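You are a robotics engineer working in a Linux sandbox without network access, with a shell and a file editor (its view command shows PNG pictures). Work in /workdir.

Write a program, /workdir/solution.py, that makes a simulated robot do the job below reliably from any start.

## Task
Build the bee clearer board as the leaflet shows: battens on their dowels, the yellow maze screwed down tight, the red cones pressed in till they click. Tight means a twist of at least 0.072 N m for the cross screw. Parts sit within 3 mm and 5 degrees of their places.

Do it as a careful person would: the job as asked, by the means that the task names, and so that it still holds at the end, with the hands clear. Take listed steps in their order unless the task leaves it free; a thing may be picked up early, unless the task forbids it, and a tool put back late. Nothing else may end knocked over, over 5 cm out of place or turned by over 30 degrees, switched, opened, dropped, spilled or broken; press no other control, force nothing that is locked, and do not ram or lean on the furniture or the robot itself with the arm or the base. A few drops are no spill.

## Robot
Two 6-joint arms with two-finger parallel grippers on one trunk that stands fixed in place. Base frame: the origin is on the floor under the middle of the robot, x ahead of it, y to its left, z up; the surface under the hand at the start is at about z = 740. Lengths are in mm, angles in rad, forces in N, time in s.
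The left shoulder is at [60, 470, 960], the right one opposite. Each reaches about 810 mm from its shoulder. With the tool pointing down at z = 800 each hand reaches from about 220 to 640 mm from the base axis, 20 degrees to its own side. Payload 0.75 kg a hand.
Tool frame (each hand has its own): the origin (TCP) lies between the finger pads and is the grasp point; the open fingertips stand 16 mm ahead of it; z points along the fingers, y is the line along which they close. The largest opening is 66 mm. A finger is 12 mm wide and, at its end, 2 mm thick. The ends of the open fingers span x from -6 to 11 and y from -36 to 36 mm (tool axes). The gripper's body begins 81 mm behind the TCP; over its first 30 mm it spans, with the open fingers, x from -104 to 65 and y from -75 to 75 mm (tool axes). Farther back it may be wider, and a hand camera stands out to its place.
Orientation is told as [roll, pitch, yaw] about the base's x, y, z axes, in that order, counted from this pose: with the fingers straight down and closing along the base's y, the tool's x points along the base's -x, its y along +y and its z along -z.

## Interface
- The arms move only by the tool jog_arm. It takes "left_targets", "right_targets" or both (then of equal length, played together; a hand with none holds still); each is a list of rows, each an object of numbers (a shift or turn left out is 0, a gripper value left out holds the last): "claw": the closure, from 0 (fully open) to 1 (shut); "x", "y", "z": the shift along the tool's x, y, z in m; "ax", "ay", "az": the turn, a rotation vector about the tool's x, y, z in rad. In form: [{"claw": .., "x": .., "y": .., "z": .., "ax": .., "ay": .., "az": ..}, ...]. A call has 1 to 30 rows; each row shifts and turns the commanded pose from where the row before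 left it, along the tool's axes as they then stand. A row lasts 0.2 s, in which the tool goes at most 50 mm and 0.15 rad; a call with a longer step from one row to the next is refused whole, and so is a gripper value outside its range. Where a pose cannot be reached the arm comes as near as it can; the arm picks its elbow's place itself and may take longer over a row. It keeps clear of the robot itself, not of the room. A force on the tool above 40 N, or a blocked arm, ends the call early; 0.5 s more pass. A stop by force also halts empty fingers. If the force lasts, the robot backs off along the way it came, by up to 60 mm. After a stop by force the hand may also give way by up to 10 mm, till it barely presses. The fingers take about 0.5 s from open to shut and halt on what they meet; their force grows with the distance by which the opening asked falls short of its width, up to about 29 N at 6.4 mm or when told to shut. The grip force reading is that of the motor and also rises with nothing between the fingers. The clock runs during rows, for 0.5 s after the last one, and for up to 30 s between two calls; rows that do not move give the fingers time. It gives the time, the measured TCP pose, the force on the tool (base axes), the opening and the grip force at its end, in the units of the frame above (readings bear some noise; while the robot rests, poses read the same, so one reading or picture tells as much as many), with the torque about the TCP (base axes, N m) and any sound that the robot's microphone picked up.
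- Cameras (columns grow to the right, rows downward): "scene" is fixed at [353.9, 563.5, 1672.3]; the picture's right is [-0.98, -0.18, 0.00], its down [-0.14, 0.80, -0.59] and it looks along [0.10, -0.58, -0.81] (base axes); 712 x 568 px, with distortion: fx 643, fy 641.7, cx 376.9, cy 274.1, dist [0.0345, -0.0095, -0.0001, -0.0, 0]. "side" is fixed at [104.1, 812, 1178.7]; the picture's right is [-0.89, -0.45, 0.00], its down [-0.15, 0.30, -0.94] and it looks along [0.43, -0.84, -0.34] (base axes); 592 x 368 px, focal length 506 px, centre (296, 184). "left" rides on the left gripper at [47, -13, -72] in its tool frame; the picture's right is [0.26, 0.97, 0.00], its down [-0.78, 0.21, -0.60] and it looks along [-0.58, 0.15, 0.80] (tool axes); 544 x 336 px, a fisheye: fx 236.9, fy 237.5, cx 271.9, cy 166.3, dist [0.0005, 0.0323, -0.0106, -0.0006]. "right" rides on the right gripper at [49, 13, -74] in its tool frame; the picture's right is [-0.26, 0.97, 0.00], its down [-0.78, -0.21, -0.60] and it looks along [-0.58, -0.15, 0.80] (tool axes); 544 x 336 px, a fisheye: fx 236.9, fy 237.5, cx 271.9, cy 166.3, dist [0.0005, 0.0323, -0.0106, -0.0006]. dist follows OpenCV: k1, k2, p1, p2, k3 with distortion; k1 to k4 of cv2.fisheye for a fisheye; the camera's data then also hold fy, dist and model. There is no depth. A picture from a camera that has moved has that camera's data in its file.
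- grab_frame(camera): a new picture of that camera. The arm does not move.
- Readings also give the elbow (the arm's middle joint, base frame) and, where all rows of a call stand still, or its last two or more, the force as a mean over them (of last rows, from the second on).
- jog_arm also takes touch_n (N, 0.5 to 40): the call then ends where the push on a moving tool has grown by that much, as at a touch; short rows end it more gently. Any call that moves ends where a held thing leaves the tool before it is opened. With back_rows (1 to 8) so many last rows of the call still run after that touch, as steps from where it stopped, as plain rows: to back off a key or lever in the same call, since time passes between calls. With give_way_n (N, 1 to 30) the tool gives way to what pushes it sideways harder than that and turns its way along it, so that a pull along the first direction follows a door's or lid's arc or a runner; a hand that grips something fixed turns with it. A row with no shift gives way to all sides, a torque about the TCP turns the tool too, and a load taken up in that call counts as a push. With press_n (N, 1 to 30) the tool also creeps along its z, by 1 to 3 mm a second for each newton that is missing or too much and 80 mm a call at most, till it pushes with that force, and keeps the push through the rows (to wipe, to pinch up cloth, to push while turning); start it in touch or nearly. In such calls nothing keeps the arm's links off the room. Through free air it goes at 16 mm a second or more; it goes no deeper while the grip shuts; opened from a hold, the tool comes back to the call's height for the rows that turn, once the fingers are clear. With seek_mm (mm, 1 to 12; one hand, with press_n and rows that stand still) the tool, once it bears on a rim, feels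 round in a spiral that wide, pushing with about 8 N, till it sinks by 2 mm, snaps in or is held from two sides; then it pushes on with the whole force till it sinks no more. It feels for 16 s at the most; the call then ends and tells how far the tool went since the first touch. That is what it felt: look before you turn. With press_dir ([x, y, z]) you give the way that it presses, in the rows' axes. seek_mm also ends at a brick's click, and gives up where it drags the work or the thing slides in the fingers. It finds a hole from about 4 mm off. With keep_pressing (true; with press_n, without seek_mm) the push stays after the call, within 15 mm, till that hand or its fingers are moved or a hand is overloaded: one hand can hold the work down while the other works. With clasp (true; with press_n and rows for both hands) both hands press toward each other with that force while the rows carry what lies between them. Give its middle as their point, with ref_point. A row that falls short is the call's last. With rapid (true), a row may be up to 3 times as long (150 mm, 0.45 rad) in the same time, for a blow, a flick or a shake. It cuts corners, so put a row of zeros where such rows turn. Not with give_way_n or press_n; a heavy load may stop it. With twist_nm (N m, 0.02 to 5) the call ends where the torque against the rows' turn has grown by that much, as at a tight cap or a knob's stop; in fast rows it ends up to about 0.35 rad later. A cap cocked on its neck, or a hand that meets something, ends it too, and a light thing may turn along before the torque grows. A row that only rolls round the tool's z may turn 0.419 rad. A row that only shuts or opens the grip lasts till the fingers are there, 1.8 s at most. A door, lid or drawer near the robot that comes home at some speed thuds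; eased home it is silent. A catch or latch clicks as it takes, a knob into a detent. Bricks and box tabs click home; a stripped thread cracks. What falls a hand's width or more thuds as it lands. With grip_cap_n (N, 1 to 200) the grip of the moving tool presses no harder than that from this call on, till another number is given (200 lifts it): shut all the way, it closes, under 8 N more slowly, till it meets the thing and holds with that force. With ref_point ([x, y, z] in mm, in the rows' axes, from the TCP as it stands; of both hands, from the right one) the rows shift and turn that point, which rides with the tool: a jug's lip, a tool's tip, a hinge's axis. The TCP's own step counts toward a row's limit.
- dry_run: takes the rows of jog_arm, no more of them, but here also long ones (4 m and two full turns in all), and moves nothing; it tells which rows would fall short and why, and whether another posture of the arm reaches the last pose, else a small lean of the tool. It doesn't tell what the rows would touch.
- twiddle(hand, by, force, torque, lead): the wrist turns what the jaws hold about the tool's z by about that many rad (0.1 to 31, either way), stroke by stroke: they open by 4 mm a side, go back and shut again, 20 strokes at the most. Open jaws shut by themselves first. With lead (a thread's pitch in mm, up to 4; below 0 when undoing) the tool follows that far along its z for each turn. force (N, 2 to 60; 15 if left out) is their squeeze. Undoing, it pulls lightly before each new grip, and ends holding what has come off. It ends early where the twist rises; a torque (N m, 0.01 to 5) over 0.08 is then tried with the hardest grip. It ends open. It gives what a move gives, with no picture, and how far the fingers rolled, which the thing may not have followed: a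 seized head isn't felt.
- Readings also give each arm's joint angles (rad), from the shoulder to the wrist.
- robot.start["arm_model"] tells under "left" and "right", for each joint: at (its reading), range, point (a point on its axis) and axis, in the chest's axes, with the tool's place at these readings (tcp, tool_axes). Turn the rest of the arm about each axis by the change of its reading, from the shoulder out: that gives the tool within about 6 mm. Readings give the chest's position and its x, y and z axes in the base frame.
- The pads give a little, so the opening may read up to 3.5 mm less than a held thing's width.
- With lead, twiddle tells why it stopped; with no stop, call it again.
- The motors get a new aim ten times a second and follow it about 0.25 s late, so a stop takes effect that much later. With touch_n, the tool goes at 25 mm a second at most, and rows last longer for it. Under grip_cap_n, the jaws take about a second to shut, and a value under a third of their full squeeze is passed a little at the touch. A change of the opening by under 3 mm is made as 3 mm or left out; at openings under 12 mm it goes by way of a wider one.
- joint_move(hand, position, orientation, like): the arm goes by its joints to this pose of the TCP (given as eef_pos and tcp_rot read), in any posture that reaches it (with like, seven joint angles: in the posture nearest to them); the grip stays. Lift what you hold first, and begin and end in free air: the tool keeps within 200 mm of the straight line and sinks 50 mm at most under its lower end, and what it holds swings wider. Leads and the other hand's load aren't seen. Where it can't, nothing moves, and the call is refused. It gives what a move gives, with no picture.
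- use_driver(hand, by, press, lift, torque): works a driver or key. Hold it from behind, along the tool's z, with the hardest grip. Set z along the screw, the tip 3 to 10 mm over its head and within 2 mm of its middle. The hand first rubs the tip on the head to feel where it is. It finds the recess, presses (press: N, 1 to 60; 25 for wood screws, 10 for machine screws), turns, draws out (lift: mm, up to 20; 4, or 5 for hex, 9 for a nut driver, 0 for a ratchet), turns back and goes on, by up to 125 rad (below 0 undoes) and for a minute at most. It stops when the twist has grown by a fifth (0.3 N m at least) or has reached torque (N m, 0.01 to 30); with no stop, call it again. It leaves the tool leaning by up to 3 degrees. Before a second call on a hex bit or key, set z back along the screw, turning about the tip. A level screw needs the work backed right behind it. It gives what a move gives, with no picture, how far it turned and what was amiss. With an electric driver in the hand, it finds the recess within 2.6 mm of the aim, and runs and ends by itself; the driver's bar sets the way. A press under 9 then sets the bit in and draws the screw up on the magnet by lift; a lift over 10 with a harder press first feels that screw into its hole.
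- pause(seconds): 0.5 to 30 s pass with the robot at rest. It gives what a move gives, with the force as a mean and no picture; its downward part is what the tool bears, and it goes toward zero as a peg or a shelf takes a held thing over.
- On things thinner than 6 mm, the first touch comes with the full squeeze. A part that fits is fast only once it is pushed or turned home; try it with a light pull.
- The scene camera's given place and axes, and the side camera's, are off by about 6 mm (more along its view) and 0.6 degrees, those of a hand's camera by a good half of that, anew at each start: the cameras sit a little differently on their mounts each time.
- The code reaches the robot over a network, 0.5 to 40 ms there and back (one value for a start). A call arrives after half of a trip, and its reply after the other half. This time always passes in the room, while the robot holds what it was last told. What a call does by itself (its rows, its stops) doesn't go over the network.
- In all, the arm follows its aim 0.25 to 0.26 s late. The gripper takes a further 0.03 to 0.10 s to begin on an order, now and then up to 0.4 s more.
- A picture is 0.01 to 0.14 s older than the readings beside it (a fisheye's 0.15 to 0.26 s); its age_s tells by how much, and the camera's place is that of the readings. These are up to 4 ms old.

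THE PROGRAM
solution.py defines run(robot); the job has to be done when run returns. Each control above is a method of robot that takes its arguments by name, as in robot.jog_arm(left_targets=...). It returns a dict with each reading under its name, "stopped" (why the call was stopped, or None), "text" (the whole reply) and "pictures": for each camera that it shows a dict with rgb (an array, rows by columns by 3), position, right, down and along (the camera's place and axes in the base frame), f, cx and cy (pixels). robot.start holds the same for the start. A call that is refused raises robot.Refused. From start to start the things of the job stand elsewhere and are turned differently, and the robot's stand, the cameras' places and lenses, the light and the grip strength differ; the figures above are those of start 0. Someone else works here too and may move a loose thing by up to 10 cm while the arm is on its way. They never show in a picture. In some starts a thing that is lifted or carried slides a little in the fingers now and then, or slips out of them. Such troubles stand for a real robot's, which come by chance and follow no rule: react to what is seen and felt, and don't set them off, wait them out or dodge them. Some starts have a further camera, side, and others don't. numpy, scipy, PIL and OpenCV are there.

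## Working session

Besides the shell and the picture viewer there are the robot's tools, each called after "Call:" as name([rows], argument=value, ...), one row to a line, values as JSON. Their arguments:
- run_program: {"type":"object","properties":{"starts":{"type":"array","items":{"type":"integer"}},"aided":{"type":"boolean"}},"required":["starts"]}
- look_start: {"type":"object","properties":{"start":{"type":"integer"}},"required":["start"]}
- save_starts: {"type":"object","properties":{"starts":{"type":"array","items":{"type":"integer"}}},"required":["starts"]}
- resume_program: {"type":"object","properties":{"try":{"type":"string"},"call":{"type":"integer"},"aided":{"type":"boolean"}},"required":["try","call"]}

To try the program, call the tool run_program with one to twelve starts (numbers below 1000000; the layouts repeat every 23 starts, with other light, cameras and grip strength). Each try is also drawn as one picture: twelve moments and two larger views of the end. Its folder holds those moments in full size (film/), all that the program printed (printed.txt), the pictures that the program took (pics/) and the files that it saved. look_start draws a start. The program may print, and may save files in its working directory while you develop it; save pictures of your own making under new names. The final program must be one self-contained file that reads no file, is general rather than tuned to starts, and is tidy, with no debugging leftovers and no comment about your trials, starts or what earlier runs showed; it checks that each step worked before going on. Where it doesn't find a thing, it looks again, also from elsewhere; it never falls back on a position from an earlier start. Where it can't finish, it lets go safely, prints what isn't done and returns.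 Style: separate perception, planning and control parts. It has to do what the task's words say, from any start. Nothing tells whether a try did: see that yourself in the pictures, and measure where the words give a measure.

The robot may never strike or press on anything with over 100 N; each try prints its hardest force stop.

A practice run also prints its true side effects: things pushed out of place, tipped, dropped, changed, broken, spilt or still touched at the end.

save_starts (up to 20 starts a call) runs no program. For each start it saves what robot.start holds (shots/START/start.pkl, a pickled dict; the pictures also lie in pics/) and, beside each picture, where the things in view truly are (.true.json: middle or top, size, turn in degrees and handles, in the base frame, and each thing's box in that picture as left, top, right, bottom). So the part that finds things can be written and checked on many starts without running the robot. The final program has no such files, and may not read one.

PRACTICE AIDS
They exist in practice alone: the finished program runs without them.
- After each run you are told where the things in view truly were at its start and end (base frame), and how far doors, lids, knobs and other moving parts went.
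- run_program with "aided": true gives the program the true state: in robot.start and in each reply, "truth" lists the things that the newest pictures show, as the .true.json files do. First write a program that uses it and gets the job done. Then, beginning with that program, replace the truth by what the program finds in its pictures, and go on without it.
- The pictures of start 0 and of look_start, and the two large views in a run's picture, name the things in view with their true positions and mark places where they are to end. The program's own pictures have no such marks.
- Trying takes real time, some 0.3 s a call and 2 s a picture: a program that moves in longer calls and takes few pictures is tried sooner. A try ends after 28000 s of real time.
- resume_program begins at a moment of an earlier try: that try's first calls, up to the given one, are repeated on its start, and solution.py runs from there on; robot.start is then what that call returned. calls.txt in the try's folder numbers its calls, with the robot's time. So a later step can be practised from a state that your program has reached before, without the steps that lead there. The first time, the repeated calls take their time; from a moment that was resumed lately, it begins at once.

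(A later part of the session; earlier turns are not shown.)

View /workdir/v/a.png

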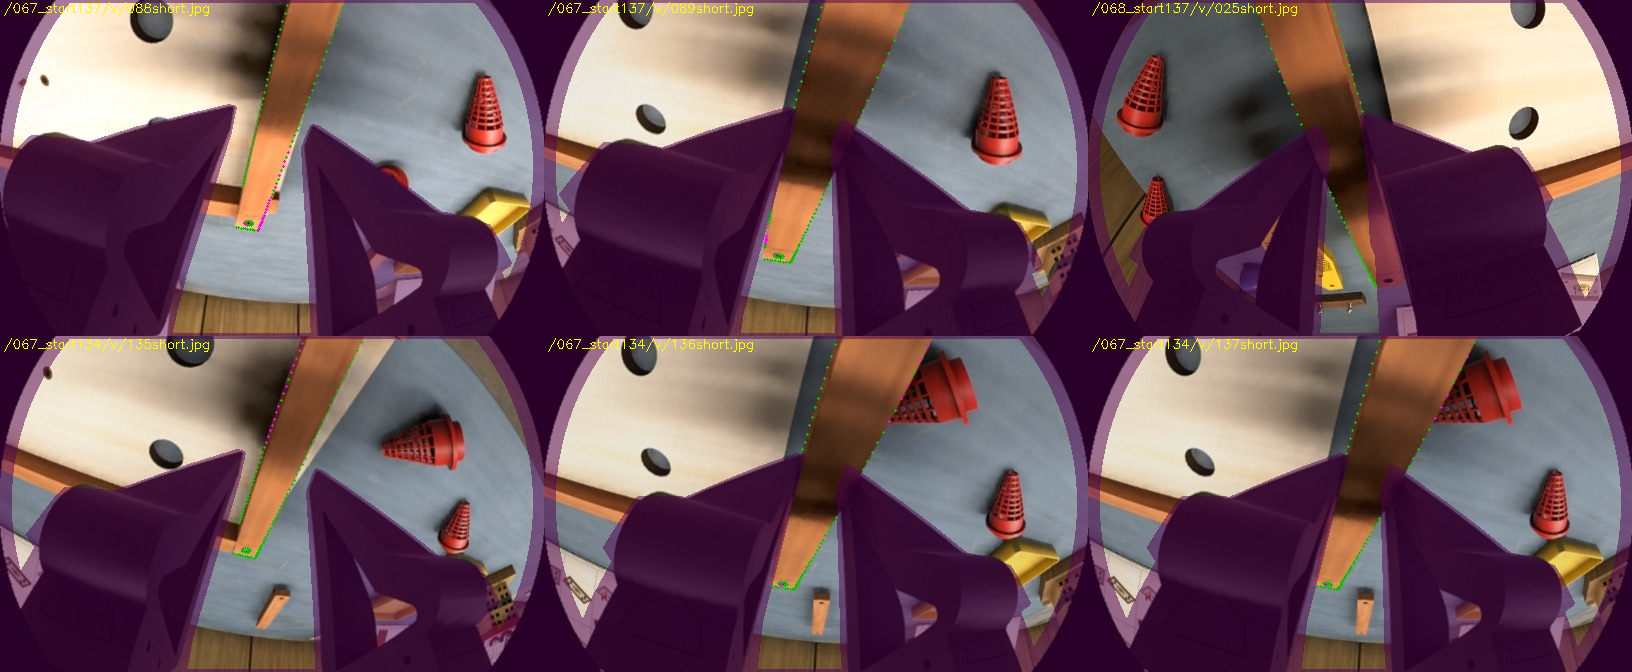

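```bash
cd /workdir; sed -n '/^class Planner/,$p' src/50_plan.py
```

```text
class Planner:
    """Chooses grips, resting places and the board's working place."""

    EASY = 7.0

    def __init__(self, arms, room, board):
        self.arms, self.room, self.board = arms, room, board

    def move(self, part, grips, targets, extra=0.0, start=None, accept=None, arms=None):
        """The easiest way for an arm to take the part to one of the targets, or None.

        Extra adds a cost to each target; accept may turn a target down; start replaces the part's pose.
        """
        arms, targets = arms or self.arms, np.array(targets)
        start = part.frame if start is None else start
        if not len(targets):
            return None
        costs = np.full((len(arms), len(grips), len(targets)), np.inf)
        for a, arm in enumerate(arms):
            taking = grip_strains(arm, [start], grips)[0]
            for g in np.argsort(taking)[:min(np.isfinite(taking).sum(), 60)]:
                taking[g] += self.room.crowding(start @ grips[g].tool, grips[g].opening, [part])
                if np.isfinite(taking[g]):
                    costs[a, g] = taking[g] + strain(arm, targets @ grips[g].tool) + extra
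        best, accepted, weighed = Move(np.inf, None, None), {}, 0
        for a, g, t in zip(*np.unravel_index(np.argsort(costs, axis=None), costs.shape)):
            if costs[a, g, t] >= best.cost - 0.2 or weighed > 400 or len(accepted) > 60:
                break
            if accepted.get(t, True):
                weighed += 1
                cost = costs[a, g, t] + self.room.crowding(targets[t] @ grips[g].tool, grips[g].opening, [part])
                if cost < best.cost and t not in accepted:
                    accepted[t] = accept is None or accept(targets[t])
                if cost < best.cost and accepted[t]:
                    best = Move(cost, {arms[a]: grips[g]}, targets[t])
        return best if best.grips else None

    def two_handed(self, batten, target, extra=0.0):
        """The move that takes a long batten to a target by both ends, or None."""
        cost, grips = extra, {}
        for arm in self.arms:
            side = np.sign(arm.shoulder[1] * batten.frame[1, 0])
            own = [grip for grip in batten_grips(LONG, (44, 28, 70, 110)) if grip.tool[0, 3] * side > 0]
            move = self.move(batten, own, [target], arms=[arm])
            if move is None:
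                return None
            cost, grips = cost + move.cost, grips | move.grips
        return Move(cost, grips, target)

    def ride(self, batten):
        """A move that lays a long batten on the board, by both ends or else by its middle, or None."""
        def crowded(frame):
            return self.room.gaps(apply(frame, outline_points(LONG)), [batten, self.board]).min() < 5

        places = [pose((x, y, 0)) for x in (0, 35, -35, 70, 105) for y in (45, 55)]
        frames = [self.board.frame @ place for place in places]
        extras = [abs(place[0, 3]) / 25 + 50 * crowded(frame) for place, frame in zip(places, frames)]
        return cheapest([self.two_handed(batten, frame, extra) for frame, extra in zip(frames, extras)]
                        + [self.move(batten, batten_grips(LONG, (LONG.half,)), frames, np.add(extras, 14))])

    def raking(self, part):
        """A stroke of the shut fingers that hooks the far side of a long part and swings that end nearer.

        Gives the arm and its tool's poses, or None.
        """
        half, outline = part.shape.blocks[:, 1, 0].max(), outline_points(part.shape)
        best = (np.inf, None)
        for arm, end, swing in itertools.product(self.arms, (1, -1), deg([50, 35, 20])):
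            far = np.sign(part.frame[:3, 1] @ (part.frame[:3, 3] - arm.shoulder))
            pivot = -0.35 * half * end * EX
            frames = [part.frame @ pose(pivot, rot_z(-end * far * angle)) @ pose(-pivot)
                      for angle in np.linspace(0, swing, 5)]
            if any(self.room.gaps(apply(frame, outline), [part] + self.room.of(BLOCK)).min() < 0 for frame in frames[1:]):
                continue
            afterwards = grip_strains(arm, frames[-1:], grips_for(part.shape, part.frame)).min()
            for turn in deg([0, 30, -30, 90, -90]):
                tools = np.array([hooking(arm, frame, end * (half - 18), far, turn) for frame in frames])
                cost = strain(arm, tools).max() + min(afterwards, 20) + 1 / swing + abs(turn)
                if cost < best[0]:
                    cost += max(self.room.crowding(tool, 0, [part]) for tool in tools)
                    best = min(best, (cost, (arm, tools)), key=lambda pair: pair[0])
        note("rake", best[0])  # DEV
        return best[1]

    def fitting(self, part, slot, start=None):
        """The move that takes a part straight to its slot, or None."""
        targets = self.board.frame @ slot.seats @ pose(Screw.STANDING * EZ * (part.shape is SCREW))
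        if part.shape is LONG:
            return self.two_handed(part, targets[0])
        return self.move(part, grips_for(part.shape, pose()), targets, start=start)

    def _fitting_strain(self, slot, frames):
        """Roughly how hard it is to take a part from each of these poses to its slot."""
        grips, costs = grips_for(slot.shape, pose()), []
        for arm in self.arms:
            seating = grip_strains(arm, self.board.frame @ slot.seats, grips).min(0)
            easy = np.argsort(seating)[:16]
            costs.append((grip_strains(arm, frames, [grips[g] for g in easy]) + seating[easy]).min(1))
        return np.min(costs, 0)

    def _nearby(self, part, frames, costs, count):
        """The cheapest of the poses and their costs, the way there included."""
        costs = costs + norm(frames[:, :3, 3] - part.frame[:3, 3]) / 150
        best = np.argsort(costs)[:min(count, np.isfinite(costs).sum())]
        return frames[best], costs[best]

    def relay(self, part, slot):
        """A move to a place from which the part can be fitted, or None."""
        if part.shape is LONG:
            return None if part.carrier is self.board else self.ride(part)
        free = FreeRoom(self.room, self.board, part)
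        beds = free.beds(part.shape) if part.shape is not CONE else np.array(
            [pose(spot + Cone.COLLAR * EZ, rot_z(yaw)) for spot in free.spots(28) for yaw in circle(6)])
        if not len(beds):
            return None

        def can_be_fitted(bed):
            then = self.fitting(part, slot, bed)
            return then is not None and then.cost < self.EASY

        beds, costs = self._nearby(part, beds, self._fitting_strain(slot, beds), 900)
        return self.move(part, grips_for(part.shape, part.frame), beds, costs, accept=can_be_fitted)

    def righting(self, cone, slot, reserved=()):
        """The next move for a lying cone: upright, best within the slot's reach, or to where that can be done."""
        free = FreeRoom(self.room, self.board, cone, reserved)
        spots = free.spots(28)
        if not len(spots):
            return None
        standing = np.array([pose(spot + Cone.COLLAR * EZ) for spot in spots])
        onward = upright_strain(self.arms, spots)
        if slot is not None:
            onward = np.minimum(onward + 3, self._fitting_strain(slot, standing))

        def swing(start):
            extra = onward + norm(spots - start[:3, 3]) / 150
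            best = np.argsort(extra)[:20]
            targets = [teetering_cone(spot, heading, deg(16)) for spot in spots[best] for heading in circle(18)]
            return self.move(cone, righting_cone_grips(), targets, np.repeat(extra[best], 18), start)

        def can_be_righted(bed):
            then = swing(bed)
            return then is not None and then.cost < onward.min() + 6

        direct, beds = swing(cone.frame), free.beds(CONE)
        if not len(beds) or direct is not None and direct.cost < onward.min() + 7:
            return direct
        ease = np.min([grip_strains(arm, beds, righting_cone_grips()).min(1) for arm in self.arms], 0)
        beds, costs = self._nearby(cone, beds, ease, 600)
        return self.move(cone, carrying_cone_grips(), beds, costs, accept=can_be_righted) or direct

    def clearing(self, part, reserved):
        """A move that takes a part out of reserved room, or None."""
        move = self.righting(part, None, reserved) if part.shape is CONE and is_lying(part.frame) else None
        free = FreeRoom(self.room, self.board, part, reserved)
        beds = free.beds(part.shape) if is_lying(part.frame) or part.shape is not CONE else np.array(
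            [pose(spot + Cone.COLLAR * EZ, rot_z(yaw)) for spot in free.spots(28) for yaw in circle(6)])
        if move is not None or not len(beds):
            return move
        return self.move(part, grips_for(part.shape, part.frame), *self._nearby(part, beds, 0.0, 900))

    def board_way(self, place):
        """The room that the board and the fingers on it need on the way to a place."""
        twist = twist_between(self.board.frame, place)
        middles = [0] + [batten.local[0, 3] for batten in self.room.of(LONG) if batten.carrier is self.board]
        outline = Lump(((min(middles) - 270, -115, -9), (max(middles) + 270, 128, 40)))
        return [Part(outline, nudged(self.board.frame, share * twist)) for share in np.linspace(0, 1, 7)]

    def intruders(self, way):
        """The things on the table that stand in a way."""
        def intrudes(thing):
            points = apply(thing.frame, outline_points(thing.shape))
            return self.room.distances(points, way).min() < min(self.room.distances(points, way[:1]).min() - 2, 0)

        return [thing for thing in self.room.things if self.board not in (thing, thing.carrier) and intrudes(thing)]

    def working_place(self):
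        """Where the board is to lie so that the arms reach all of it."""
        places = np.array([flat_pose(x, y, TABLE + Board.THICK, np.pi / 2)
                           for x in self.room.front + np.arange(97, 200, 12) for y in np.arange(-200, 30, 12)])
        costs = norm(places[:, :3, 3] - self.board.frame[:3, 3]) / 250
        screws = [screw.frame[:3, 3] for screw in self.room.of(SCREW)]
        fetcher = min(self.arms, key=lambda arm: sum(norm(screw - arm.shoulder) for screw in screws))
        for slot in SLOTS:
            seats = places @ slot.seats[0]
            if slot.shape is LONG:
                for arm in self.arms:
                    own = [grip for grip in batten_grips(LONG) if grip.tool[0, 3] * arm.shoulder[1] > 0]
                    costs += grip_strains(arm, seats, own).min(1)
            elif slot.shape in (SCREW, CONE):
                costs += upright_strain(self.arms, seats[:, :3, 3]) * (2 if slot.shape is SCREW else 1)
            if slot.shape is SCREW:
                costs += grip_strains(fetcher, seats, screw_grips()).min(1)
        least, best = np.inf, self.board.frame
        for index in np.argsort(costs):
            if costs[index] >= least:
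                break
            inside = [thing.shape for thing in self.intruders(self.board_way(places[index]))]
            cost = costs[index] + sum(1.5 if shape in (SHORT, MAZE, CONE) else 50 for shape in inside
                                      if shape is not LONG)
            if cost < least:
                least, best = cost, places[index]
        note("place", best[:2, 3], least)  # DEV
        return best
```

```bash
cd /workdir && wc -l src/* && cat dev/wrap.py && cat solution.py | head -30
```

```text
    19 src/00_head.py
   210 src/10_geometry.py
   361 src/20_shapes.py
   184 src/30_fit.py
   123 src/35_calib.py
   216 src/40_find.py
   461 src/50_plan.py
   226 src/60_control.py
   133 src/65_sight.py
   319 src/70_hands.py
   152 src/75_screws.py
   144 src/80_survey.py
   207 src/90_job.py
  2755 total
import sys
sys.path.insert(0,'/workdir/dev')
import lib
def run(robot): lib.main(robot,stop=lambda job:job.mishaps>4)
import sys
sys.path.insert(0,'/workdir/dev')
import lib
def run(robot): lib.main(robot,stop=lambda job:job.mishaps>6 or all(job.done(s) for s in lib.SLOTS[:4]))
```

```bash
cd /workdir && cat src/90_job.py
```

```text
# ======================================================================================
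# The job
# ======================================================================================

class Job:
    """Fills the slots in the leaflet's order, and looks round anew after each mishap."""

    MISHAPS, STEPS = 14, 120

    def __init__(self, robot):
        self.rig, self.room = Rig(robot), Room()
        self.sight = Sight(self.rig, self.room)
        self.hands = Hands(self.rig, self.room, self.sight)
        self.screwing, self.survey = Screwing(self.hands), Survey(self.hands)
        self.arms, self.board = list(self.rig.arms.values()), self.sight.board
        self.planner = Planner(self.arms, self.room, self.board)
        self.place, self.tight, self.mishaps, self.rakes = None, [], 0, 0
        self.surveyed = self.inspected = False

    def run(self):
        for _ in range(self.STEPS):
            checkpoint(self)  # DEV
            try:
                if not self.step():
                    break
            except Mishap as mishap:
                print(f"Mishap: {mishap}.")
                note("MISHAP", mishap)  # DEV
                self.mishaps, self.surveyed = self.mishaps + 1, False
                self.hands.let_go()
                if self.mishaps > self.MISHAPS:
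                    break
                if self.mishaps % 5 == 4:
                    self.survey.distrust_calibration()
        with contextlib.suppress(Mishap):
            self.hands.make_room_for([])
        undone = [slot.name for slot in SLOTS if not self.done(slot)]
        print("Not done: " + ", ".join(undone) + "." if undone else "The board is built.")

    def occupant(self, slot):
        return next((part for part in self.room.of(slot.shape) if part.seat is not None
                     and norm(part.seat[:3, 3] - slot.seats[0][:3, 3]) < 1), None)

    def done(self, slot):
        part = self.occupant(slot)
        return part is not None and (slot.shape is not SCREW or part in self.tight)

    def loose(self, shape):
        return [part for part in self.room.of(shape) if part.seat is None]

    def step(self):
        """Does the next thing that is to be done. Tells whether there was one."""
        pending = [slot for slot in SLOTS if not self.done(slot)]
        if not self.surveyed:
            self.survey.look_round()
            self.recognise_seated()
            self.surveyed = True
        elif not pending:
            if self.inspected:
                return False
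            self.inspect()
        elif pending[0] is not SLOTS[0] and not self.board_is_in_place():
            self.bring_board()
        else:
            self.work_on([slot for slot in pending if slot.shape is pending[0].shape])
        return True

    def board_is_in_place(self):
        return self.place is not None and norm(self.board.frame[:3, 3] - self.place[:3, 3]) < 25

    def work_on(self, slots):
        """Takes the nearest loose part a step towards one of these alike slots."""
        shape = slots[0].shape
        empty = [slot for slot in slots if self.occupant(slot) is None][:1 if shape is LONG else None]
        if not empty:
            screw = self.occupant(slots[0])
            self.screwing.drive(screw)
            self.tight.append(screw)
            return
        if not self.loose(shape):
            raise Mishap(f"no {shape.name} is to be found")
        pairs = sorted(itertools.product(self.loose(shape), empty), key=lambda pair: norm(
            pair[0].frame[:2, 3] - (self.board.frame @ pair[1].seats[0])[:2, 3]))
        if not any(self.advance(part, slot) for part, slot in pairs):
            raise Mishap(f"no {shape.name} can be taken where it lies")

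    def advance(self, part, slot):
        """Fits a part, or moves it to where that is easier. Tells whether there was a way."""
        note("WORK", slot.name, part.frame[:3, 3])  # DEV
        if part.shape is CONE and is_lying(part.frame):
            return self.shift(part, self.planner.righting(part, slot))
        move = direct = self.planner.fitting(part, slot)
        if part.shape is not SCREW and (direct is None or direct.cost > 2 * Planner.EASY):
            move = cheapest([direct, self.planner.relay(part, slot)])
        hard = move is None or move.cost > 2 * Planner.EASY + 6 * self.rakes
        if part.shape in (SHORT, MAZE) and hard and self.rake(part):
            return True
        if move is None or move is not direct:
            return self.shift(part, move)
        note("fit", [arm.hand for arm in move.grips], move.cost, [np.degrees(tilt_of(DOWN @ (part.frame @ grip.tool)[:3, :3])) for grip in move.grips.values()])  # DEV
        self.hands.take(part, move.grips)
        self.fit(part, min(slot.seats, key=lambda seat: np.abs(self.board.frame @ seat - move.target).sum()))
        return True

    def rake(self, part):
        """Swings an end of a part nearer. Tells whether there was a way."""
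        stroke = self.planner.raking(part)
        if stroke is None:
            return False
        self.hands.rake(part, *stroke)
        self.rakes, self.surveyed = self.rakes + 1, False
        return True

    def shift(self, part, move):
        """Carries out a move to a resting place. Tells whether there was one."""
        if move is None:
            return False
        note("shift", part.shape.name, [arm.hand for arm in move.grips], move.cost, move.target[:3, 3], np.degrees(tilt_of(move.target)))  # DEV
        self.hands.take(part, move.grips)
        self.hands.put_down(move.target)
        return True

    def bring_board(self):
        """Takes a step towards pulling the board within reach, since its far side is not."""
        place = self.planner.working_place()
        way = self.planner.board_way(place)
        intruders = [thing for thing in self.planner.intruders(way) if thing.shape in (LONG, SHORT, MAZE, CONE)]
        part = min(intruders, key=lambda thing: thing.shape is LONG, default=None)
        if part is None:
            batten = self.occupant(SLOTS[0])
            move = self.planner.two_handed(batten, place @ batten.seat)
            if move is None:
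                raise Mishap("the board is out of reach")
            self.hands.pull_board(batten, move.grips, place)
            self.place = place
        elif not self.shift(part, self.planner.ride(part) if part.shape is LONG else self.planner.clearing(part, way)):
            raise Mishap(f"the {part.shape.name} cannot be taken out of the board's way")

    def fit(self, part, seat):
        """Puts the held part onto its seat, and checks that it sits there."""
        if part.shape is SCREW:
            self.screwing.insert(seat)
            return
        if part.shape is SHORT:
            self.hands.lap_in(seat)
        else:
            self.hands.mate(seat, {LONG: Board.DOWEL_HEIGHT, MAZE: Board.PEG_HEIGHT, CONE: Cone.COLLAR}[part.shape])
        self.hands.release()
        if part.shape is CONE:
            part.seat = part.local = seat
        elif not self.sits(part, seat):
            raise Mishap(f"the {part.shape.name} does not sit on its seat")

    def sits(self, part, seat):
        """Looks whether a part is on a seat, and notes it as fitted or as loose.

        A view hides a shift along its line of sight, so a short batten is seen both along and across.
        """
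        holes, found = apply(self.board.frame @ seat, part.shape.holes), part.frame
        part.carrier, part.seat, part.local = self.board, seat, seat
        looks = [(point, (0.9, -0.5, 0)) for point in (holes if part.shape is LONG else [holes.mean(0)])]
        if part.shape is SHORT:
            looks.append((0.85 * holes[holes[:, 0].argmin()] + 0.15 * holes[holes[:, 0].argmax()], (-0.5, -0.9, -0.2)))
        for point, turns in looks:
            misses = (self._miss_of_seat(part, point, turn) for turn in turns)
            if next((miss for miss in misses if miss is not None), np.inf) > 2.0:
                part.seat, part.frame = None, found
                return False
        return True

    def _miss_of_seat(self, part, point, turn):
        """How far a part lies off its seat near a point, or None if this view does not tell."""
        arm = min(self.arms, key=lambda arm: norm(arm.shoulder - point))
        tool = looking_at(arm, point, 175, turn * np.sign(arm.shoulder[1]), deg(24))
        if tool is None or self.room.hand_gap(tool, Fingers.WIDEST) < 5:
            return None
        self.hands.make_room_for([arm])
        self.hands.travel(arm, tool, Fingers.WIDEST)
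        try:
            misses = self.sight.off_seat(arm, self.rig.look(arm), part, part.seat)
        except Mishap:
            return None
        near = norm(apply(part.frame, part.shape.holes) - point) < 130
        note("sits", part.shape.name, misses[near])  # DEV
        return misses[near].max()

    def recognise_seated(self):
        """Counts battens and the maze as fitted where they are found on their seats."""
        for slot in SLOTS:
            for part, seat in itertools.product(self.loose(slot.shape), slot.seats):
                points = [np.sort(apply(frame, slot.shape.holes), 0) for frame in (part.frame, self.board.frame @ seat)]
                if (slot.shape in (LONG, SHORT, MAZE) and self.occupant(slot) is None
                        and np.abs(points[0] - points[1])[:, :2].max() < 10):
                    self.sits(part, seat)

    def inspect(self):
        """Checks that the short battens, which lie loose on top, have stayed down during the later steps."""
        for part in [self.occupant(slot) for slot in SLOTS if slot.shape is SHORT]:
            if not self.sits(part, part.seat):
                raise Mishap("a short batten has left its seat")
        self.inspected = True


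def run(robot):
    Job(robot).run()
```

```bash
cd /workdir && cat src/70_hands.py
```

```text
# ======================================================================================
# Control: taking, carrying and fitting parts
# ======================================================================================

class Hold:
    """A part in one hand or in both, with each tool's pose in the part's axes."""

    def __init__(self, part, grips):
        self.part, self.arms, self.origin = part, list(grips), part.frame
        self.grips = {arm: grip.tool for arm, grip in grips.items()}
        self.opening = min(grip.opening for grip in grips.values())
        self.widths = {arm: arm.opening for arm in grips}
        part.carrier, part.seat = self.arms[0], None
        self.regrip(self.arms[0], self.grips[self.arms[0]])

    def regrip(self, arm, grip):
        self.grips[arm] = grip
        self.part.local = inverse(self.grips[self.arms[0]])

    def expected(self, arm):
        """The part's pose by this hand's grip, and in line with the other hand if that holds it too."""
        frame, pivot = arm.tool @ inverse(self.grips[arm]), apply(arm.tool, Fingers.PAD)
        for other in set(self.arms) - {arm}:
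            assumed, actual = (unit(apply(tool, Fingers.PAD) - pivot) for tool in (frame @ self.grips[other], other.tool))
            frame = pose(pivot, rot(cross(assumed, actual))) @ shifted(frame, -pivot)
        return frame

    def tools(self, frame):
        """The tools' poses that bring the part to this pose."""
        return {arm: frame @ grip for arm, grip in self.grips.items()}

    def slipped(self):
        return [arm for arm, width in self.widths.items() if arm.opening < 0.55 * width]


def all_raised(tools, height):
    return {arm: raised(tool, height) for arm, tool in tools.items()}


class Hands:
    """The basic things that the hands do with parts."""

    HOVER, LIFT, OVER_A_CONE, CARRYING_SPEED = 38.0, 32.0, 64.0, 0.7

    def __init__(self, rig, room, sight):
        self.rig, self.room, self.sight, self.board = rig, room, sight, sight.board
        self.hold = None

    def travel(self, arm, tool, opening=None):
        """Takes a tool to a pose, over whatever is in the way."""
        load = self.hold.part if self.hold and arm in self.hold.arms else None
        stations = route(arm, arm.joints_for(tool), self.room, load)
        self.rig.swing_through(arm, stations, self.CARRYING_SPEED if load else 1.0, opening=opening)
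        note("travel", len(stations), twist_between(tool, arm.tool) * [1, 1, 1, 1e3, 1e3, 1e3])  # DEV

    def rise(self, arms, height):
        self.rig.glide({arm: raised(arm.tool, height) for arm in arms})

    def park(self, arm):
        """Moves a hand up and aside, out of the other's way."""
        rest = pose(arm.shoulder * (0, 0.9, 0) + (370, 0, 960), DOWN)
        if norm(arm.tool[:3, 3] - rest[:3, 3]) > 30:
            self.travel(arm, rest)

    def make_room_for(self, arms):
        for arm in self.rig.arms.values():
            if arm not in arms:
                self.park(arm)

    def reach_round(self, part, grips):
        """Brings open fingers round a part, having looked at it from close by."""
        self.make_room_for(grips)
        expected = {arm: part.frame @ grip.tool for arm, grip in grips.items()}
        for arm, grip in grips.items():
            self.travel(arm, raised(expected[arm], self.HOVER), grip.opening)
        goals = {arm: self.sight.locate(arm, self.rig.look(arm), part) @ grip.tool for arm, grip in grips.items()}
        if any(norm(arm.misses(goal, [np.zeros(3)])[0, :2]) > 3 for arm, goal in goals.items()):
            self.rig.glide(all_raised(goals, 24))
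        self.rig.glide(all_raised(goals, 7))
        self.rig.glide(goals, free=False)
        self.rig.settle(goals, 1.1, 1.1, tries=4)
        note("reached", [twist_between(arm.tool, goal) * [1, 1, 1, 1e3, 1e3, 1e3] for arm, goal in goals.items()])  # DEV

    def shut_on(self, arms, shape, relax=True):
        self.rig.set_opening(arms, 0, relax, grip_cap_n=20 if shape is CONE else 200)
        note("shut", [arm.opening for arm in arms], [self.rig.reply[a.hand + "_gripper_force"] for a in arms])  # DEV
        if not all(shape.GRIPPED[0] < arm.opening < shape.GRIPPED[1] for arm in arms):
            raise Mishap(f"the fingers did not close on the {shape.name}")

    def take(self, part, grips):
        self.reach_round(part, grips)
        self.shut_on(grips, part.shape, relax=part.shape is not SCREW)
        arm, grip = next(iter(grips.items()))
        if part.shape is CONE and arm.opening > 2 * Cone.BAND_RADIUS + 2:       # on the thin flange, not on the band
            grips = {arm: grip._replace(tool=raised(grip.tool, 3.5 if is_lying(part.frame) else 2.0))}
            self.rig.set_opening([arm], grip.opening)
            self.rig.glide({arm: part.frame @ grips[arm].tool}, free=False)
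            self.shut_on(grips, CONE)
        self.hold = Hold(part, grips)
        self.rise(grips, self.LIFT)
        self.check_hold()

    def check_hold(self):
        if self.hold.slipped():
            raise Mishap(f"the {self.hold.part.shape.name} slipped from the fingers")

    def carry(self, frame):
        """Takes the held part to a pose."""
        tools = self.hold.tools(frame)
        if len(tools) == 1:
            self.travel(*tools.popitem())
        else:
            start = self.hold.part.frame
            height = max(start[2, 3], frame[2, 3], TABLE + self.OVER_A_CONE)
            for station in (raised(start, height - start[2, 3]), raised(frame, height - frame[2, 3])):
                self.rig.glide(self.hold.tools(station), self.CARRYING_SPEED)
            self.rig.glide(tools)
        self.check_hold()

    def release(self):
        """Opens the fingers and draws them up."""
        hold, self.hold = self.hold, None
        hold.part.ride(self.board if resting_height(hold.part.frame[:3, 3], self.board) > TABLE else None)
        self.rig.set_opening(hold.arms, hold.opening)
        self.rise(hold.arms, self.HOVER)

    def put_down(self, frame):
        """Sets the held part down at a pose and lets go of it."""
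        hold = self.hold
        self.carry(raised(frame, 22))
        for arm in hold.arms:
            self.sight.held(arm, self.rig.look(arm), hold)
        self.rig.glide(hold.tools(raised(frame, 6)))
        self.rig.glide(hold.tools(raised(frame, -0.7)), free=False)
        note("put", twist_between(frame, hold.part.frame) * [1, 1, 1, 1e3, 1e3, 1e3])  # DEV
        self.release()
        hold.part.frame = at_rest(hold.part.shape, frame)
        self.sight.board_was_touched()

    def let_go(self):
        """Frees the hands after a mishap; a part that is still held is put back."""
        hold = self.hold
        with contextlib.suppress(Mishap):
            if hold is not None and not hold.slipped():
                self.rig.glide({arm: raised(arm.tool, 25) for arm in hold.arms})
                self.put_down(hold.origin)
        with contextlib.suppress(Mishap):
            if self.hold is not None and len(hold.slipped()) < len(hold.arms):
                height = resting_height(hold.part.frame[:3, 3], self.board) + 26
                self.rig.glide({arm: raised(arm.tool, min(height - arm.tool[2, 3], 0))
                                for arm in hold.arms if arm not in hold.slipped()}, 0.3, free=False)
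        if self.hold is not None:
            self.hold = None
            hold.part.ride(None)
        for arm in self.rig.arms.values():
            self.rig.set_opening([arm], min(arm.opening + 14, Fingers.WIDEST))
            if arm.tool[2, 3] < TABLE + 80:
                with contextlib.suppress(Mishap):
                    self.rise([arm], 45)
        self.sight.board_was_touched()

    def rake(self, part, arm, tools):
        """Leads the shut fingers along a stroke behind a part, having looked at it from close by."""
        self.make_room_for([arm])
        self.travel(arm, raised(tools[0], self.HOVER), 40)
        planned = inverse(part.frame)
        tools = self.sight.locate(arm, self.rig.look(arm), part) @ planned @ tools
        self.rig.glide({arm: raised(tools[0], 16)}, opening=0, grip_cap_n=10)
        self.rig.glide({arm: tools[0]}, 0.5, free=False)
        self.rig.settle({arm: tools[0]}, 3.0, 1.5, tries=3)
        self.rig.trace(arm, tools[1:], 4)
        self.rise([arm], self.HOVER)

    def pull_board(self, batten, grips, place):
        """Slides the board to a place by a batten that sits on its dowels."""
        self.reach_round(batten, grips)
        self.shut_on(grips, LONG)
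        shift = place @ inverse(self.board.frame)
        self.rig.glide({arm: shift @ arm.tool for arm in grips}, 0.3, free=False)
        self.board.frame = place
        self.sight.calibration.board_may_have_moved(4, 0.015)
        self.rig.set_opening(grips, min(grip.opening for grip in grips.values()))
        self.rise(grips, self.HOVER)
        for arm in grips:
            self.sight.board_in(arm, self.rig.look(arm))

    def _press_in(self, arm):
        """Presses on what is held, harder step by step, until it clicks."""
        start = arm.q
        with contextlib.suppress(Mishap):
            for force in (12, 17, 22, 26, 30, 34, 38):
                if self.rig.clicked:
                    break
                self.rig.swing({arm: arm.pressing(start, -force * EZ)}, free=False)
                note("press", force, arm.tool[:3, 3], arm.force, self.rig.clicked)  # DEV
        self.rig.swing({arm: arm.q}, free=False)

    def _aim(self, seat):
        """Looks at the held part and the board. Returns the tools' poses that seat the part."""
        hold, goals = self.hold, {}
        for arm in hold.arms:
            view = self.rig.look(arm)
            self.sight.held(arm, view, hold)
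            goals[arm] = self.sight.board_in(arm, view) @ seat @ hold.grips[arm]
        return goals

    def _mating_points(self):
        """For each hand the points of the held part that it has to aim, in its tool's axes."""
        points = {arm: apply(inverse(grip), self.hold.part.shape.holes) for arm, grip in self.hold.grips.items()}
        if len(points) == 1:
            return points
        return {arm: own[[norm(own).argmin()]] for arm, own in points.items()}

    def _offsets(self, goals):
        """For each hand where its mating points are, counted from where the goals have them."""
        return {arm: -arm.misses(goals[arm], points) for arm, points in self._mating_points().items()}

    def height_over(self, goals):
        return max(offsets[:, 2].mean() for offsets in self._offsets(goals).values())

    def peck(self, mouths, attempt):
        """Dips the held part into its holes by the shoulders alone, which keep their line.

        Mouths are the tools' poses at which it just enters. Later attempts aim ever more beside them.
        """
        beside = 0.45 * np.sqrt(max(attempt - 1, 0)) * rot_z(2.4 * attempt)[:, 0]
        mouths, points = {arm: shifted(mouth, beside) for arm, mouth in mouths.items()}, self._mating_points()
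        speeds = {arm: carried(arm.tool[:3, 3], apply(arm.tool, own).mean(0))[:3] @ arm.kinematics.jacobian(arm.q)[:, 1]
                  for arm, own in points.items()}
        way = np.mean([speed / speed[2] for speed in speeds.values()], 0)
        self.rig.glide({arm: shifted(mouth, 2.8 * way) for arm, mouth in mouths.items()})
        for _ in range(5):
            heights = {arm: own[:, 2].mean() for arm, own in self._offsets(mouths).items()
                       if norm(own - own[:, 2:] * way).max() > 0.45 or not 1.2 < own[:, 2].mean() < 4.5}
            if not heights:
                break
            self.rig.swing({arm: arm.correction(shifted(mouths[arm], np.clip(height, 1.8, 4) * way), points[arm])
                            for arm, height in heights.items()})
        before = self._offsets(mouths)
        self.rig.swing({arm: arm.q - np.eye(6)[1] * (own[:, 2].mean() + 3) / speeds[arm][2]
                        for arm, own in before.items()}, free=False)
        note("peck", [own - own[:, 2:] * way for own in before.values()], list(self._offsets(mouths).values()))  # DEV

    def mate(self, seat, depth):
        """Lowers the held part onto its seat on the board; it has to slide in by depth, a cone till it clicks."""
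        hold = self.hold
        self.carry(raised(self.board.frame @ seat, depth + 14))
        goals, self.rig.clicked, presses = self._aim(seat), False, 0
        for attempt in range(12):
            self.rig.glide(all_raised(goals, depth + 4))
            goals = self._aim(seat)
            self.peck(all_raised(goals, depth), attempt)
            self.rig.glide(all_raised(goals, depth - 7), 0.1, free=False)
            note("down", list(self._offsets(goals).values()), [a.force for a in hold.arms])  # DEV
            self.sight.board_was_touched()
            self.check_hold()
            if hold.part.shape is CONE:
                if self.height_over(goals) < depth - 1.3:
                    self._press_in(hold.arms[0])
                    presses += 1
                if self.rig.clicked:
                    return
            elif self.height_over(goals) < depth - 3:
                self.rig.glide(all_raised(goals, -2), 0.15, free=False)
                note("home", list(self._offsets(goals).values()), [a.force for a in hold.arms])  # DEV
                return
            self.rig.glide(all_raised(goals, depth + 8))
            self.check_hold()
            if presses == 4:
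                break
        raise Mishap(f"the {hold.part.shape.name} does not go onto its seat")

    def lap_in(self, seat):
        """Lays a short batten in between the long ones, and nudges it along till it drops on its dowels.

        Its shoulders have less play than a hand can aim for. So it is first brought in a little
        inside its seat, where the long battens stand at full height and guide the shoulders.
        """
        hold, (arm,) = self.hold, self.hold.arms
        camera = hold.grips[arm] @ arm.model.mount
        near, far = sorted(SHORT.holes, key=lambda hole: norm(hole - camera[:3, 3]))
        along, outward = unit(far - near), np.sign(seat[0, 3]) * seat[0, :3]

        def offset(ahead, out, near_up, far_up):
            turn = rot(cross(along, (far_up - near_up) * EZ) / norm(far - near))
            return pose(near + ahead * along + out * outward + near_up * EZ - turn @ near, turn)

        def tool(*offsets):
            return seated @ offset(*offsets) @ hold.grips[arm]

        def state():  # DEV
            m = apply(inverse(seated) @ arm.tool @ inverse(hold.grips[arm]), np.array([near, far])) - (near, far)  # DEV
            return np.c_[m @ along, m @ outward, m[:, 2]], arm.force  # DEV

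        for attempt in range(4):
            self.carry(self.board.frame @ seat @ offset(0, 27, 28, 28))
            seated = self._aim(seat)[arm] @ inverse(hold.grips[arm])
            play = 3.5 + 4 * attempt
            self.rig.trace(arm, [tool(play, -5, 27, 33), tool(play, -5, 22, 31)])
            self.rig.settle({arm: tool(play, -5, 22, 31)}, 1.2, 1.5, self._mating_points(), 3)
            note("over", state())  # DEV
            back = 0.5 - play
            self.rig.trace(arm, [tool(play, -5, 13, 23), tool(back, -5, 13, 23), tool(back, -5, 11, 11),
                                 tool(back / 2, -5, 8, 7)], 4)
            note("landed", state())  # DEV
            self.sight.board_was_touched()
            self.check_hold()
            if (apply(inverse(seated) @ hold.part.frame, SHORT.holes) - SHORT.holes)[:, 2].max() < 12.5:
                self.rig.set_opening([arm], SHORT.WIDTH + 4)
                for out, up in ((4.5, 6), (-4, 4), (5, 3), (-3.5, 2), (0, 2)):
                    self.rig.trace(arm, [tool(0, out, up, up)], 8)
                    short = arm.misses(tool(0, out, up, up), [Fingers.PAD])[0] @ seated[:3, :3] @ outward
                    if short * out > 4:
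                        self.rig.trace(arm, [tool(0, out + np.clip(short, -2, 2), up, up)], 4)
                    note("wiggle", out, short, state())  # DEV
                note("home", state())  # DEV
                return
            self.rig.glide({arm: tool(0, -5, 28, 28)})
        raise Mishap("the short batten does not go between the long ones")
```

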